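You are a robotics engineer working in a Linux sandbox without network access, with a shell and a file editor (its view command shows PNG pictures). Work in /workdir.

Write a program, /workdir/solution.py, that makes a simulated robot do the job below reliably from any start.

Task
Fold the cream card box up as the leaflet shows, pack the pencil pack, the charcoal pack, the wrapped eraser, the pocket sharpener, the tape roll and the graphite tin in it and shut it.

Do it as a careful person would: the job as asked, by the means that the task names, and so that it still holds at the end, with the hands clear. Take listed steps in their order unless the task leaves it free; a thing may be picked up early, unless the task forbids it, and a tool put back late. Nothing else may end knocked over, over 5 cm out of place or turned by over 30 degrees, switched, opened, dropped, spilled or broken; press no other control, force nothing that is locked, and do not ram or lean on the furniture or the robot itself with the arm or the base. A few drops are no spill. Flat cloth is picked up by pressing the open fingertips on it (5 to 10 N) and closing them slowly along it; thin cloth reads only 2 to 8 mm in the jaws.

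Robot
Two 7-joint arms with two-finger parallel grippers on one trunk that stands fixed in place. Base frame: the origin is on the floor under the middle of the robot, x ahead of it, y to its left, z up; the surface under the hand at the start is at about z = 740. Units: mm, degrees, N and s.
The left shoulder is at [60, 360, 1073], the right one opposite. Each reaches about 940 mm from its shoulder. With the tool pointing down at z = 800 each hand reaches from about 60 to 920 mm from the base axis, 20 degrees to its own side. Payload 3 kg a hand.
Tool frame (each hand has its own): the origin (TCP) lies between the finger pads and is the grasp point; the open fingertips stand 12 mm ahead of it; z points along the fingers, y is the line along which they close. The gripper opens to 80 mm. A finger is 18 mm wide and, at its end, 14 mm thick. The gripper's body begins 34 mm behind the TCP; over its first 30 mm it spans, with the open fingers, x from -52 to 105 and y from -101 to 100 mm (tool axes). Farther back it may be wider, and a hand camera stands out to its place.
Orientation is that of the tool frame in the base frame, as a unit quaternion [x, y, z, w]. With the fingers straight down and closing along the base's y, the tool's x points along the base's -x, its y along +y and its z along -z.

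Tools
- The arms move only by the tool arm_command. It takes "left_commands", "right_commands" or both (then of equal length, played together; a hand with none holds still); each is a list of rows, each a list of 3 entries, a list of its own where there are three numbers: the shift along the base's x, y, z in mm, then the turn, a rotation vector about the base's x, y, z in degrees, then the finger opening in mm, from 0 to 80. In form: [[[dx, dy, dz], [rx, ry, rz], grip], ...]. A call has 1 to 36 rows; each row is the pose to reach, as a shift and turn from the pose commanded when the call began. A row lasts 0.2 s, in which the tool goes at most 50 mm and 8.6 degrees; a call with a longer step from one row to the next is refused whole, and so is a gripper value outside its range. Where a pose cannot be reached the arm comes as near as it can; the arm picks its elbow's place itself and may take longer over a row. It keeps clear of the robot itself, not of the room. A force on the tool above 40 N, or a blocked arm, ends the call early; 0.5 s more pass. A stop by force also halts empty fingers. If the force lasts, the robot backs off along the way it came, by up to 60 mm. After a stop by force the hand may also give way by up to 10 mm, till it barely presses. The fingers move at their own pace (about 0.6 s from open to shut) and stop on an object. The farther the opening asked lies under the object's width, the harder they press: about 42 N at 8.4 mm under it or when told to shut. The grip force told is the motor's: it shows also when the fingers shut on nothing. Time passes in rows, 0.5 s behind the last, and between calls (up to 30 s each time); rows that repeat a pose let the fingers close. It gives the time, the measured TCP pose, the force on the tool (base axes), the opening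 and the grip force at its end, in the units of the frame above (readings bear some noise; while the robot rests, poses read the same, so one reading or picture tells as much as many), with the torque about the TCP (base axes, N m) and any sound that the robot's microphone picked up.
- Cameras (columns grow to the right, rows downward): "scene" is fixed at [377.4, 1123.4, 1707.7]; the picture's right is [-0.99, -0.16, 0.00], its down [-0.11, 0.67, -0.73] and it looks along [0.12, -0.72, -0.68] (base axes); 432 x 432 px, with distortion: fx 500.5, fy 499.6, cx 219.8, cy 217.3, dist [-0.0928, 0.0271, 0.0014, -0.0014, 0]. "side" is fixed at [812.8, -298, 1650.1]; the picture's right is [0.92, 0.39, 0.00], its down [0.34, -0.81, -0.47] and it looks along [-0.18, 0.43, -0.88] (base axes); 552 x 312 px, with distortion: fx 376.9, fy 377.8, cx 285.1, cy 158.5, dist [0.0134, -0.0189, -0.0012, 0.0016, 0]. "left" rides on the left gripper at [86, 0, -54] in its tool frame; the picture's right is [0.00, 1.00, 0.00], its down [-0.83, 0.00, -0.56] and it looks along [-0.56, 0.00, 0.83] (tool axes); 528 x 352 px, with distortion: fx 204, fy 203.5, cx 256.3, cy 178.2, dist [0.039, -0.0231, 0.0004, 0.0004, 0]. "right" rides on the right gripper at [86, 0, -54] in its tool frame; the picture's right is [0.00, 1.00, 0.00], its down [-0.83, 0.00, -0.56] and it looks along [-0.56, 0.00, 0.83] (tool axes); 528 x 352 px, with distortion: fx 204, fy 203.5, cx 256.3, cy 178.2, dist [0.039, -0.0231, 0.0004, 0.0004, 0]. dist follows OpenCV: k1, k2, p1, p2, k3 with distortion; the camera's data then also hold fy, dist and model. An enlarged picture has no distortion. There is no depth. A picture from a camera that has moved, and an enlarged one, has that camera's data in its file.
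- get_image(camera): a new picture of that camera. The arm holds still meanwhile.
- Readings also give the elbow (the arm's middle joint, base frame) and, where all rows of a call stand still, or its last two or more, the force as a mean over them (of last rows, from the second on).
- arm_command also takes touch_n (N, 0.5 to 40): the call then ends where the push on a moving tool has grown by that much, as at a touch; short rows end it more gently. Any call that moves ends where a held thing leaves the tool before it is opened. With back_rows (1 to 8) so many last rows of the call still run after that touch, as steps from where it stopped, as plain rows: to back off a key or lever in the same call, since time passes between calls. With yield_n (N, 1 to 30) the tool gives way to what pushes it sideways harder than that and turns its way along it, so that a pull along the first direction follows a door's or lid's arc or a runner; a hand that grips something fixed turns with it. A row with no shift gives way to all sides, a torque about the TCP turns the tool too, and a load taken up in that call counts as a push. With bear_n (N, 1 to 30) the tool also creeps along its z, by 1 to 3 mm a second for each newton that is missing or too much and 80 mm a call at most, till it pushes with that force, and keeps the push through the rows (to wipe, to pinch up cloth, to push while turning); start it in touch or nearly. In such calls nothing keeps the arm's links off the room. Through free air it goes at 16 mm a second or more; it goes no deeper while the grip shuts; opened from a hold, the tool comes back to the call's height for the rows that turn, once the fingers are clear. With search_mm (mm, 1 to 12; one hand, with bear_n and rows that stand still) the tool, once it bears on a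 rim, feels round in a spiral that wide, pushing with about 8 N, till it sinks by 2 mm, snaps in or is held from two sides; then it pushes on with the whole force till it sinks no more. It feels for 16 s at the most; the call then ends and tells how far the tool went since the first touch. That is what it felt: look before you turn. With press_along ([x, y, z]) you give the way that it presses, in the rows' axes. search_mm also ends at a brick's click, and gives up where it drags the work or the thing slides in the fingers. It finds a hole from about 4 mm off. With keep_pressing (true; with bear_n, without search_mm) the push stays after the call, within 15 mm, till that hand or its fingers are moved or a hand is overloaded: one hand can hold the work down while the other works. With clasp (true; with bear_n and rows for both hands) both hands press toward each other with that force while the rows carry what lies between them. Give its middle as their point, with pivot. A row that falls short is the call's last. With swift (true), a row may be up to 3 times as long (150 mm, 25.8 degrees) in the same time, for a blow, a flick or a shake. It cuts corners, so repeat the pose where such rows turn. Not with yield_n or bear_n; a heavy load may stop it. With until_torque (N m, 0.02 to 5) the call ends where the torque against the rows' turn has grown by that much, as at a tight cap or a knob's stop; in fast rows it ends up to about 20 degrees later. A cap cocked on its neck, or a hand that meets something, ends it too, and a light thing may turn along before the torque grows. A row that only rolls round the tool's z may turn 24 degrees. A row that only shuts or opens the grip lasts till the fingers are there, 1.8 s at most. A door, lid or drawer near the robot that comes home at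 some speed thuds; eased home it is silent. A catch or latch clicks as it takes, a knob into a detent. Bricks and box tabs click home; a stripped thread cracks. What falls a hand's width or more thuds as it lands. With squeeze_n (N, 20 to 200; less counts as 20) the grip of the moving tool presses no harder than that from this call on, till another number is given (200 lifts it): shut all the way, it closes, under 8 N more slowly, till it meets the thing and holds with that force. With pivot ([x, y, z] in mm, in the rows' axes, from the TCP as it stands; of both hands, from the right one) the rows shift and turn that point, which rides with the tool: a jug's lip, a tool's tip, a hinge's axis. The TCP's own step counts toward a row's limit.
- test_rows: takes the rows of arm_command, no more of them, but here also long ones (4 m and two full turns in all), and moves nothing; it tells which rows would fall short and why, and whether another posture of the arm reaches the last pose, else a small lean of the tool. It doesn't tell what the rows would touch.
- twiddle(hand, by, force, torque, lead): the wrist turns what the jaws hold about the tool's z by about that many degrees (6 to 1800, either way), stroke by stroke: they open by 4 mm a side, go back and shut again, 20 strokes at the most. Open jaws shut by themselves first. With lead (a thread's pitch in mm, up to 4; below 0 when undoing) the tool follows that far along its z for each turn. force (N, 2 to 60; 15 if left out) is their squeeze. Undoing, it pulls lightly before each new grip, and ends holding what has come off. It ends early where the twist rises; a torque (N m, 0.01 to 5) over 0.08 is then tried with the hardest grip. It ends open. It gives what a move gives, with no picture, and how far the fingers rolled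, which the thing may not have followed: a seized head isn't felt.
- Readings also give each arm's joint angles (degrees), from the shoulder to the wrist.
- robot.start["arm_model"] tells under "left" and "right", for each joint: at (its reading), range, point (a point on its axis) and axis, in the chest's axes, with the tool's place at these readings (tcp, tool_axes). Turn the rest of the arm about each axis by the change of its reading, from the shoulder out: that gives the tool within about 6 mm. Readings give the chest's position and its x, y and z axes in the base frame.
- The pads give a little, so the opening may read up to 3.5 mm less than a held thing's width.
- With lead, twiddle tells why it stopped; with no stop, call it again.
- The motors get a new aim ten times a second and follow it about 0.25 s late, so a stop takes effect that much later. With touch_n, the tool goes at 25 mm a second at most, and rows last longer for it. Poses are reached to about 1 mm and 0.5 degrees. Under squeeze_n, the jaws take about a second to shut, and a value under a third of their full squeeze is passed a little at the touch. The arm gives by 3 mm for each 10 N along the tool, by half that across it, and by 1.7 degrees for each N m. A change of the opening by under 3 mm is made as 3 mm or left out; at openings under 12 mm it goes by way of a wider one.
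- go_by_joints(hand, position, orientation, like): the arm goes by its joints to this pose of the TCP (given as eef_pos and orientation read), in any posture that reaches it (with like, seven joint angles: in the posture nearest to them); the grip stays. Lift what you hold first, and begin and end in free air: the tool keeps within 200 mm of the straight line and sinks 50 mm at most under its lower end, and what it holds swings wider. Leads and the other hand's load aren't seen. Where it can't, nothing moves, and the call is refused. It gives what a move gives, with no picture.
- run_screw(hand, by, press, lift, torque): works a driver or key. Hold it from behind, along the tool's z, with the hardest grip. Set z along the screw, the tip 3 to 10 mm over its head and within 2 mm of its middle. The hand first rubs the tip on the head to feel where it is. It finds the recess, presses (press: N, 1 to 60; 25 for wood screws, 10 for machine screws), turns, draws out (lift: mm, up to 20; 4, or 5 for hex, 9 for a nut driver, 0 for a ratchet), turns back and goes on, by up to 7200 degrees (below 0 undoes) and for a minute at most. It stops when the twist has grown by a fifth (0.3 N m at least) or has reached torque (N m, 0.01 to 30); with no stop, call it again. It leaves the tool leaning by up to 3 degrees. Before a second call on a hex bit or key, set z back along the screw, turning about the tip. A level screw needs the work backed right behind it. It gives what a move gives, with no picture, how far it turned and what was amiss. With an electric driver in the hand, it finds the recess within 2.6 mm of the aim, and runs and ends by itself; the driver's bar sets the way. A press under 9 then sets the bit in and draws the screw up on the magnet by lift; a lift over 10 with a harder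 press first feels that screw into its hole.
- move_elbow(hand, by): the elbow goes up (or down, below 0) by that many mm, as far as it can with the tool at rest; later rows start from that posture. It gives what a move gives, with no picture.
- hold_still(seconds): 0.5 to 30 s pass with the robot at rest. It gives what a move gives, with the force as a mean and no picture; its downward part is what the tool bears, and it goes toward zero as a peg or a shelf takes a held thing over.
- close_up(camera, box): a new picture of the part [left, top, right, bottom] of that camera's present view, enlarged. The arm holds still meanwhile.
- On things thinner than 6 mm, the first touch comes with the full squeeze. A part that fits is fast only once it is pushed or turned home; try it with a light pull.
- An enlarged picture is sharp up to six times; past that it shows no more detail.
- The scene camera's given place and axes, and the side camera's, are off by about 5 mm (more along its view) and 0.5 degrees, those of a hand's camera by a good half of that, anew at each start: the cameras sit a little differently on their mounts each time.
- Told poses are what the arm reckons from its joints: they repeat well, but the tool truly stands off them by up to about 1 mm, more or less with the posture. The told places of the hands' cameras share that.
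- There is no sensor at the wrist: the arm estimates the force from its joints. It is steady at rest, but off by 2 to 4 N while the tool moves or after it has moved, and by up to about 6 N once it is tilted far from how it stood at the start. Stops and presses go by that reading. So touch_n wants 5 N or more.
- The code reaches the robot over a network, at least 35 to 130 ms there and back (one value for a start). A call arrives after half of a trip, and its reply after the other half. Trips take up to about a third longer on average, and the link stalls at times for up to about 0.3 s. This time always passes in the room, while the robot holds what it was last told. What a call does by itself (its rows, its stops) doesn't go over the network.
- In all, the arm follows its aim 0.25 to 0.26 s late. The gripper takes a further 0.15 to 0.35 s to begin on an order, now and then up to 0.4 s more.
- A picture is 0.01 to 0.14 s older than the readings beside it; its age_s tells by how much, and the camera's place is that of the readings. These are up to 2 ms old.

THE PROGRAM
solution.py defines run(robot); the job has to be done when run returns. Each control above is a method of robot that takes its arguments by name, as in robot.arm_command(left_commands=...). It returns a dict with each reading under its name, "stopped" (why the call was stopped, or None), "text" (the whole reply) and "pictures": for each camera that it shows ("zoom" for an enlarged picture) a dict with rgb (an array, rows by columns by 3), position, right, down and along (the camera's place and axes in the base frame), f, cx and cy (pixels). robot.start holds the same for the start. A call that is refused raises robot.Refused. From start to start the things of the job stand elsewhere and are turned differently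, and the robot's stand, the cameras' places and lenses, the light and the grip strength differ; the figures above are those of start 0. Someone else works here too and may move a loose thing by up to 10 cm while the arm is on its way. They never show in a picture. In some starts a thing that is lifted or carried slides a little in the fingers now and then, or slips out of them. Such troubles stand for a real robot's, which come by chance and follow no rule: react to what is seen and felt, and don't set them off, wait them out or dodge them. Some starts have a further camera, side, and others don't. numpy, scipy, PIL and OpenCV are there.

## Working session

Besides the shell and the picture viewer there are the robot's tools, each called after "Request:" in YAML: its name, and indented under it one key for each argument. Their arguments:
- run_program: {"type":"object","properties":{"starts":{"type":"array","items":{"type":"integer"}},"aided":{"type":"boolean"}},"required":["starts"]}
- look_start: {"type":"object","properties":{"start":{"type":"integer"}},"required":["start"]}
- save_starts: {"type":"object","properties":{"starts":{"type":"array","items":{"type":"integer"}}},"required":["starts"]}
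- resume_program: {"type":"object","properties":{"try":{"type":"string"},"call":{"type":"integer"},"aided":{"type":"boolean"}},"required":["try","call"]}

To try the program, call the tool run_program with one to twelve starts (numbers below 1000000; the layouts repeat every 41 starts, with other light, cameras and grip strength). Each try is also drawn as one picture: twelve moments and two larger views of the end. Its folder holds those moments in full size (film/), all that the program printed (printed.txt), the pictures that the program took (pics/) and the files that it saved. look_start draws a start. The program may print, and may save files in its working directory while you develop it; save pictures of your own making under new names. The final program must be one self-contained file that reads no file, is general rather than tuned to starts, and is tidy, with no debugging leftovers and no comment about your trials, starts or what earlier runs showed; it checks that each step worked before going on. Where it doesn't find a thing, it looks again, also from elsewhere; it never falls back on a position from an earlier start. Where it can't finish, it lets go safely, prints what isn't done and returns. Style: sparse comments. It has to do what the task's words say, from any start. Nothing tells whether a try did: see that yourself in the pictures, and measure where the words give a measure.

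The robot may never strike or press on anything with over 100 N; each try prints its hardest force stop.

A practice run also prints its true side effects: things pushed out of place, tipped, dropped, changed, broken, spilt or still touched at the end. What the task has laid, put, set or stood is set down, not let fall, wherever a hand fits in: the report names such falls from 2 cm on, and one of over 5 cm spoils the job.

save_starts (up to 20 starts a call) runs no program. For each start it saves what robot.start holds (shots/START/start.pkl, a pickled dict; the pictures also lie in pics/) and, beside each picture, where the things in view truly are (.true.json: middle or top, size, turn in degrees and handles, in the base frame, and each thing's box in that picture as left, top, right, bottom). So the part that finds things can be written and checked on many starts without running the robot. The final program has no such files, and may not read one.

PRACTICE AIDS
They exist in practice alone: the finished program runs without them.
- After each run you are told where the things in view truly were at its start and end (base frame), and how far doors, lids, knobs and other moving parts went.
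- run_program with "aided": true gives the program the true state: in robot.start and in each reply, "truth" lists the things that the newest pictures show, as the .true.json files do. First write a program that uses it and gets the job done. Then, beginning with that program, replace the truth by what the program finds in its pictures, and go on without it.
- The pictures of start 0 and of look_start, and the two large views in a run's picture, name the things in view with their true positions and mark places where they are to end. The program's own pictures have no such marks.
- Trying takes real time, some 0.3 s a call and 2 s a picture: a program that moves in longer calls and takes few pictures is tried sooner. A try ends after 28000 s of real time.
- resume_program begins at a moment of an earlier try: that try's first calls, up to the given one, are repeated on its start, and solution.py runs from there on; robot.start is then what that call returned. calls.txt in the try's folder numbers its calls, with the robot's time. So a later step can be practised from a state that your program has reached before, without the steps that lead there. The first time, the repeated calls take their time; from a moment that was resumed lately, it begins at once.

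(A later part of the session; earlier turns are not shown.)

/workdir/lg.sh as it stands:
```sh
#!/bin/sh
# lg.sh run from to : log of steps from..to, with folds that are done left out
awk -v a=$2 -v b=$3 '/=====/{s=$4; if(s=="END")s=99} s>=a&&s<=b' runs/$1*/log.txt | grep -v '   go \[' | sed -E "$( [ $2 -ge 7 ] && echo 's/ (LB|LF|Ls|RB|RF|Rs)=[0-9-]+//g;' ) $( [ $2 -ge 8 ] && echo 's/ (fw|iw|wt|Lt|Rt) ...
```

```bash
cd /workdir; for s in 0 2 25; do ./lg.sh 061_start$s 7 7 200 | grep -E "rolled|shut|z[0-9]|d[0-9]|>>"; echo; done; ./lg.sh 061_start25 16 20 200 | head -90
```

```text
212 395 rolled L[-46.6 83.8 4.4][-1.8 5.1 30.1]79 R[29 -67.3 20][0.7 2 12.8]20 box[-0.6 0.9]0.4/0 fw=89 iw=63 wt=96
213 397 shut L[-47 84 5.1][2.1 2.1 17.9]80 R[28.9 -67.9 20][1 4.7 11.1]18 box[-0.6 0.9]0.4/0 fw=89 iw=72 wt=90
214 398 z3 L[-47 84 5.1][1.6 1.9 18]80 R[28.9 -68 20][0.2 3.9 7.9]18 box[-0.6 0.9]0.4/0 fw=89 iw=73 wt=89
215 400 z6 L[-47 83.7 5.1][1.3 1.4 18.3]80 R[28.5 -68.5 20.1][1.1 6.2 2.4]18 box[-1.3 -0.4]0.4/0 fw=89 iw=75 wt=88
216 402 z9 L[-47.2 83.6 5.1][-0.3 0.7 17.3]80 R[28.3 -73.1 21.5][-0.6 1.1 0.6]9 box[-1.3 -0.4]0.4/0 fw=90 iw=110 wt=70
220 408 d3 L[-48.5 183.2 111.8][1 -0.8 -2.3]80 R[29.2 -72.4 21.4][-0.5 -2.1 4.9]9 box[-0.6 0.9]0.4/0 fw=90 iw=110 wt=70
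221 410 d6 L[-48.5 183.1 111.9][1 -0.8 -2.3]80 R[29.4 -71.9 21.4][-1.4 -3.6 8.7]9 box[0.4 1.1]0.4/0 fw=90 iw=110 wt=70
222 412 d9 L[-48.6 183.3 112.3][1 -0.8 -2.3]80 R[29.4 -71.8 21.3][-1.3 -5.7 14.1]9 box[0.4 1.1]0.4/0 fw=90 iw=110 wt=70
223 413 d12 L[-48.7 183.2 112.3][1 -0.8 -2.3]80 R[29.5 -71.6 20.8][-2.9 -5.9 19.2]9 box[0.4 1.1]0.4/0 fw=90 iw=106 wt=75
224 415 >> arm_command heard: click, click
224 415 d15 L[-48.8 183.2 112.4][0.9 -0.7 -2.2]80 R[29.8 -70.8 20][-3.5 -6.4 22.9]10 box[0.1 2.1]0.4/0 fw=90 iw=100 wt=80

208 388 rolled L[-45.3 84.7 4.5][0.6 1.6 28.9]80 R[29.9 -66.9 19.3][-1.6 0.9 11.6]20 box[0.2 0.7]0.4/0 fw=89 iw=64 wt=95
209 390 shut L[-45.3 84.7 4.9][1.8 0.3 17.6]80 R[29.9 -67.4 19.1][-0.1 4.3 10.9]18 box[0.2 0.7]0.4/0 fw=89 iw=73 wt=89
210 392 z3 L[-45.3 84.7 4.9][1.6 -0.1 17.7]80 R[29.9 -67.6 19.1][-0.3 5.2 5.7]18 box[0.2 0.7]0.4/0 fw=89 iw=74 wt=88
211 393 z6 L[-45.3 84.4 4.9][1.4 -0.8 17.9]80 R[29.4 -69.1 19.8][0.8 5.3 0.8]16 box[0.2 0.7]0.4/0 fw=89 iw=84 wt=81
212 395 z9 L[-45.5 84.2 4.9][1.1 -1 17.8]80 R[29.3 -73.1 20.8][-0.7 -0.7 0.7]9 box[0.2 0.7]0.4/0 fw=90 iw=110 wt=70
216 402 d3 L[-46.9 184.1 111.2][0.8 -1.8 1.1]80 R[30.2 -71.8 20.8][-0.8 -1.5 5.1]9 box[1 1.9]-0.6/0 fw=90 iw=110 wt=70
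217 403 d6 L[-46.9 184.1 111.2][0.7 -1.8 1.1]80 R[30.2 -71.2 20.7][-1.8 -3 9.1]9 box[2 2.2]-0.6/0 fw=90 iw=110 wt=70
218 405 d9 L[-46.9 184 111.3][0.7 -1.7 1.1]80 R[30.2 -71.1 20.6][-1.8 -3.8 14.4]9 box[2 2.2]-0.6/0 fw=90 iw=110 wt=70
219 407 d12 L[-47 184 111.4][0.7 -1.7 1.1]80 R[30.6 -70.7 19.9][-3.1 -6.3 19.6]10 box[2 2.2]-0.6/0 fw=90 iw=105 wt=76
220 408 >> arm_command heard: click, click
220 408 d15 L[-47.1 183.9 111.4][0.7 -1.8 1]80 R[30.6 -70.5 19][-3.9 -8.3 24.2]10 box[1.7 3.2]-0.6/0 fw=90 iw=100 wt=81
207 392 rolled L[-46.2 83.8 4.2][-2.9 5.2 25.6]80 R[29.9 -67.9 15.4][-1.8 1.7 9.9]21 box[0.5 -0.2]-0.5/0 fw=89 iw=68 wt=92
208 394 shut L[-46.3 83.8 4.9][-1.4 3.2 17.2]80 R[29.9 -69.2 15.8][-0.8 4.8 8.9]18 box[0.5 -0.2]-0.5/0 fw=90 iw=82 wt=82
209 395 z3 L[-46.4 83.9 4.9][-1.6 3.1 17]80 R[30 -73.4 16.9][-0.4 0.4 5.6]9 box[0.5 -0.2]-0.5/0 fw=90 iw=109 wt=71
213 402 d3 L[-47.6 183.8 111.8][-1.4 1.5 0.9]80 R[30.9 -71.7 16.5][-1.7 -1.9 8]9 box[0.9 2]-0.5/0 fw=90 iw=109 wt=71
214 403 d6 L[-47.7 183.8 111.9][-1.6 1.6 0.9]80 R[31.1 -71.3 16.5][-2.3 -2.6 13.5]9 box[0.9 2]-0.5/0 fw=90 iw=109 wt=71
215 405 d9 L[-47.8 183.5 111.8][-1.7 1.7 0.9]80 R[31.2 -71.3 16.4][-3.9 -5.2 19.6]9 box[0.9 2]-0.5/0 fw=90 iw=108 wt=72
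216 406 d12 L[-47.9 183.5 111.9][-1.7 1.7 0.9]80 R[31.3 -71 15.9][-5.1 -7.3 24.6]10 box[0.9 2]-0.5/0 fw=90 iw=104 wt=77
217 408 >> arm_command heard: click, click
217 408 d15 L[-48 183.4 112][-1.7 1.6 0.9]80 R[31.4 -70.8 15.4][-6 -9.3 29.2]10 box[1.9 2.3]-0.5/0 fw=90 iw=101 wt=80

207 392 rolled L[-46.2 83.8 4.2][-2.9 5.2 25.6]80 R[29.9 -67.9 15.4][-1.8 1.7 9.9]21 box[0.5 -0.2]-0.5/0 fw=89 iw=68 wt=92
208 394 shut L[-46.3 83.8 4.9][-1.4 3.2 17.2]80 R[29.9 -69.2 15.8][-0.8 4.8 8.9]18 box[0.5 -0.2]-0.5/0 fw=90 iw=82 wt=82
209 395 z3 L[-46.4 83.9 4.9][-1.6 3.1 17]80 R[30 -73.4 16.9][-0.4 0.4 5.6]9 box[0.5 -0.2]-0.5/0 fw=90 iw=109 wt=71
213 402 d3 L[-47.6 183.8 111.8][-1.4 1.5 0.9]80 R[30.9 -71.7 16.5][-1.7 -1.9 8]9 box[0.9 2]-0.5/0 fw=90 iw=109 wt=71
214 403 d6 L[-47.7 183.8 111.9][-1.6 1.6 0.9]80 R[31.1 -71.3 16.5][-2.3 -2.6 13.5]9 box[0.9 2]-0.5/0 fw=90 iw=109 wt=71
215 405 d9 L[-47.8 183.5 111.8][-1.7 1.7 0.9]80 R[31.2 -71.3 16.4][-3.9 -5.2 19.6]9 box[0.9 2]-0.5/0 fw=90 iw=108 wt=72
216 406 d12 L[-47.9 183.5 111.9][-1.7 1.7 0.9]80 R[31.3 -71 15.9][-5.1 -7.3 24.6]10 box[0.9 2]-0.5/0 fw=90 iw=104 wt=77
217 408 >> arm_command heard: click, click
217 408 d15 L[-48 183.4 112][-1.7 1.6 0.9]80 R[31.4 -70.8 15.4][-6 -9.3 29.2]10 box[1.9 2.3]-0.5/0 fw=90 iw=101 wt=80

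379 726 ===== 16 fold the wings (real 1167 cpu 114)
379 726 settle 55.0 [520 200 -90]
379 726 routes [(23, 14), (23, 14), (23, 14)] now 25
379 726 stage 35 [35 24 15 100 -7 57 -113]
384 734 look [518.3 194.3 -14.9] bw=39 flap=54 [280.6 552] | box[-1.9 2.2]-0.1/0 flap=55
388 744 slid L[-340.2 -100 300.1][-4.6 0.4 1.1]50 R[1.4 -73.6 24.7][2.3 0.8 0.1]10 box[-1 -1]0.0/0
392 748 look [518.1 199.9 -89.4] bw=38 flap=54 [280 528] | box[-1.1 0.9]-0.6/0
392 748 stage 14 [-19 30 0 91 59 92 -71] [7 32 15 93 71 57 -60]
397 756 look [519.9 202 -90.6] bw=38 flap=54 [111.7 224] | box[1 -0.9]0.6/0 flap=55
401 767 wing L[-115.3 197.5 101.9][-4.7 0.8 0.7]3 R[89.5 189.5 114.3][-3.6 -0.2 0.1]3 box[2 -0.9]1.6/0 Lw=10 Rw=108 bw=38 flap=55
409 783 >> arm_command stopped in row 2 (right hand): the held thing left the tool; the commanded pose is now the measured one
411 787 flat L[-118.7 197.5 102][-9.1 -1.2 0.6]3 R[69.5 198.2 102.2][1.9 0.8 1.9]14 box[-1 0.1]1.6/0 Lw=10 Rw=157 bw=38 flap=55
412 792 wing L[-91.7 189.6 112.5][-5.9 -2.5 0.8]3 R[69.1 198.5 101.1][1.8 1 -0.6]14 box[5 -1.9]1.6/0 Lw=107 Rw=162 bw=36 flap=55 lid=3
421 810 flat L[-70.5 198.6 101.7][-10.6 0.1 0.3]15 R[70.8 199.3 102.1][1.6 2.6 -1.1]14 box[13 -2.8]-0.4/0 Lw=141 Rw=164 bw=37 flap=55
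426 816 look [555.4 155.9 -66.4] Lw=94 bw=39 flap=54 lid=1 [42.2 301] [9.2 50] [3.9 35] | box[-1.8 -31.3]-32.6/0 Lw=80 Rw=99 bw=36 flap=54
426 816 !! TROUBLE the box was lost from view
426 816 L[-181.4 181.8 122.3][-6.2 1.8 0.1]70 R[181.2 181.5 123][-1 1.4 0.3]71 box[56.9 6.6]-8.4/0 Lw=80 Rw=99 bw=36 flap=54
437 835 over [524.6 144.8 -99] Lw=83 Rw=98 bw=32 flap=53 lid=5 [561 1149] | box[-0.4 1.3]0.0/0 Rw=99 flap=54
437 835 stage 9 [-22 40 15 79 51 90 -66] [14 20 0 110 83 57 -67]
442 873 look [524.2 144.7 -99.2] Lw=82 Rw=98 bw=32 flap=52 lid=5 [127.4 268] | box[-0.6 1.7]0.2/0 Lw=80 Rw=99 flap=54
449 889 flat L[-180.9 184.9 118][-4.7 0.4 2]70 R[68.1 202.1 96.9][0.2 0.8 0.9]14 box[-10 -2.9]6.2/0 Lw=80 Rw=99 bw=38 flap=54
455 902 flat L[-67.8 201.7 97.9][-6.5 -0.1 3.6]19 R[68.2 201.8 97][-0.3 2.3 -1.9]14 box[-81 -33.6]-19.8/12 Lw=156 Rw=99 bw=27 flap=54 lid=4
460 908 look [479.3 178.6 -127.8] Lw=116 Rw=95 bw=33 flap=52 lid=5 [27.1 167] [5.2 19] [0 46] | box[-71.4 -6.5]21.8/0 Lw=75 Rw=99 bw=36 flap=54
460 908 !! TROUBLE the box was lost from view
460 908 L[-181.1 185.1 118.8][-5.8 0.8 1.3]70 R[180.7 185.3 118.3][-1.4 1.1 0.1]70 box[-92.1 -21.3]-6.8/0 Lw=75 Rw=99 bw=36 flap=54
471 928 over [517.8 238.7 -106.5] Lw=75 Rw=97 bw=30 flap=52 lid=7 [610.5 1145] | box[-0.3 0.1]0.5/0 Lw=75 Rw=99
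471 928 settle 55.0 [520 200 -90]
471 928 routes [(24, 4), (24, 4), (24, 4)] now 25
471 928 stage 27 [47 39 15 78 -10 65 -10]
476 964 look [519 238.1 -106.1] Lw=74 Rw=97 bw=31 flap=52 lid=7 [281.5 594] | box[-0.6 -1.2]0.1/0
480 972 slid L[-340.8 -100.6 300.3][-1.9 -1.1 -1]80 R[0.4 -71.7 24.2][-0.6 -0.6 1.4]9 box[-1 1]0.0/0
484 976 look [521.5 200.4 -89.4] Lw=74 Rw=96 bw=31 flap=52 lid=6 [312.4 573] | box[-0.6 -0.5]-0.6/0
484 976 stage 13 [-19 32 0 89 59 92 -71] [-4 36 30 91 62 52 -57]
489 984 look [519.7 200.6 -90.2] Lw=75 Rw=96 bw=31 flap=52 lid=6 [118.5 271] | box[-0.4 1.3]0.2/0 Lw=75 Rw=99 flap=54
496 1000 flat L[-180.4 187.3 115.7][-6.2 1.1 -0.2]70 R[69.2 203.9 93.6][-1.8 0.3 -0.8]14 box[-10.4 -0.8]6.2/0 Lw=75 Rw=99 bw=37 flap=54
501 1011 >> arm_command stopped in row 2 (left hand): the held thing left the tool; the commanded pose is now the measured one
503 1015 flat L[-69 203.3 95.2][-10 1.5 2]13 R[70.6 202.9 92.9][2 2.4 0.2]14 box[-3.4 -8.7]2.2/0 Lw=167 Rw=146 bw=32 flap=54
508 1021 look [531.7 218.3 -51.2] Lw=95 Rw=4 bw=31 flap=52 lid=6 [18.4 221] [0.1 29] [4.7 35] | box[-15.9 13.2]-22.8/0 Lw=99 Rw=99 bw=34 flap=54
508 1021 !! TROUBLE the box was lost from view
508 1021 L[-181.4 187.2 116.4][-4 1.8 1.6]70 R[181.2 188.1 114.9][0.3 1.2 -0.9]70 box[-38.4 12.2]16.2/0 Lw=99 Rw=99 bw=34 flap=54
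519 1041 over [532.3 239.6 -74.2] Lw=99 Rw=95 bw=30 flap=55 lid=5 [592.4 1166] | box[0.5 -0.4]0.2/0 Lw=99 flap=54
519 1041 ===== 17 bend the lid (real 1797 cpu 239)
519 1041 settle 60.0 [520 200 -15]
519 1041 routes [(24, 11), (24, 11), (24, 12)] now 25
519 1041 stage 38 [43 34 15 86 -10 61 -45]
524 1078 look [532.1 239.6 -74.1] Lw=99 Rw=95 bw=30 flap=55 lid=5 [308.1 626] | box[0.5 -0.3]0.1/0
528 1088 slid L[-183.5 301.7 300][0.2 3.2 0.8]80 R[-0.1 -72.2 24.4][-1.1 0.1 1]9 box[0.7 1.2]0.0/0
532 1092 look [519.7 201.6 -15] Lw=99 Rw=95 bw=30 flap=54 lid=5 [357.2 590] | box[1.4 -0.2]-0.0/0
532 1092 stage 14 [-40 30 15 99 39 99 40] [30 13 15 125 118 29 40]
537 1103 look [522.8 199.5 -14.8] Lw=98 Rw=98 bw=30 flap=54 lid=5 [380 582] | box[-2.1 1]-0.2/0 Lw=99 Rw=99 flap=54
542 1119 pushed L[-1.1 27 79.6][-1.6 9.5 9]0 R[-0.1 -83.7 37.5][2.4 -2.5 0.2]50 box[-1.6 -0.9]-0.2/0 bw=91 flap=54 lid=63
547 1125 look [523 200 -14.5] Lw=100 Rw=99 bw=46 flap=55 lid=33 [335.9 576] [3 8] [59.9 120] | box[-2.2 0.4]-0.5/0 Lw=96 Rw=99 flap=54 lid=31
547 1125 ===== 18 shut the lid (real 1898 cpu 245)
547 1125 stage 18 [-25 3 15 120 39 82 -40] [31 5 15 127 85 21 74]
552 1134 look [523.2 199.8 -14.9] Lw=99 Rw=101 bw=47 flap=56 lid=33 [276.7 655] | box[-2.4 0.6]-0.1/0 Lw=96 Rw=99 flap=54 lid=31
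554 1140 >> arm_command stopped in row 7 (left hand): the force on the tool passed its limit at 54 N (the readings are from after the stop); the commanded pose is now the measured one
554 1140 !! TROUBLE a move was stopped (stopped in row 7 (left hand): the force on the tool passed its limit at 54 N (the readings are from after the stop); the commanded pose is now the measured one)
554 1140 L[1.9 102.5 101.3][1.9 5.4 6.2]70 R[1 -115.7 84][1.4 1.1 0.5]50 box[-1.2 -0.1]-0.1/0 Lw=96 Rw=99 flap=66 lid=90
565 1156 over [520.4 202.5 -15.3] Lw=97 Rw=102 bw=48 flap=53 lid=20 [354.4 969] | box[1.2 -2.3]0.3/0 Lw=96 Rw=99 flap=55 lid=41
565 1156 stage 18 [-26 3 15 120 39 82 -40] [32 5 15 128 87 20 73]
570 1192 look [521.2 197.8 -14.8] Lw=97 Rw=102 bw=45 flap=59 lid=21 [203.1 772] | box[-0.8 2.1]-0.2/0 Lw=96 Rw=99 flap=55 lid=41
570 1192 !! TROUBLE the box was lost from view
570 1192 L[-0.1 122.9 307.1][0.6 3.8 2.1]70 R[0.6 -115.3 279.5][1.5 0.5 2.1]50 box[1.2 -2.3]0.3/0 Lw=96 Rw=99 flap=55 lid=41
578 1204 over [520.5 202.9 -15.1] Lw=96 Rw=85 bw=48 flap=99 lid=19 [300 817] | box[1.2 -2.7]0.1/0 Lw=96 Rw=99 flap=55 lid=41
578 1204 stage 18 [-25 5 15 122 39 79 -42] [32 8 15 127 92 19 68]
583 1240 look [522.3 199.7 -14.6] Lw=96 Rw=85 bw=47 flap=99 lid=18 [215 759] | box[-1.4 -0.1]-0.4/0 Lw=96 Rw=99 flap=55 lid=41
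583 1240 !! TROUBLE the box was lost from view
583 1240 L[-0.1 122.8 284.2][0.8 5.5 0]70 R[0.2 -115.5 255.9][1.3 0.3 1.7]50 box[1.2 -2.7]0.1/0 Lw=96 Rw=99 flap=55 lid=41
591 1252 over [520.3 202.6 -15.2] Lw=95 Rw=56 bw=48 flap=97 lid=20 [316.5 862] | box[1.4 -2.4]0.2/0 Lw=96 Rw=99 flap=55 lid=41
591 1252 stage 18 [-25 4 15 122 39 80 -42] [32 8 15 127 91 19 68]
596 1288 look [522.5 199.2 -14.5] Lw=95 Rw=56 bw=52 flap=97 lid=24 [219.9 672] | box[-1.6 0.4]-0.5/0 Lw=96 Rw=99 flap=55 lid=41
596 1288 !! TROUBLE the box was lost from view
596 1288 L[0.1 122.4 284.2][1.2 4.1 2.3]70 R[-0.3 -116.8 256.9][1 1.2 0.7]50 box[1.4 -2.4]0.2/0 Lw=96 Rw=99 flap=55 lid=41
596 1288 GAVE UP the box was lost from view
```

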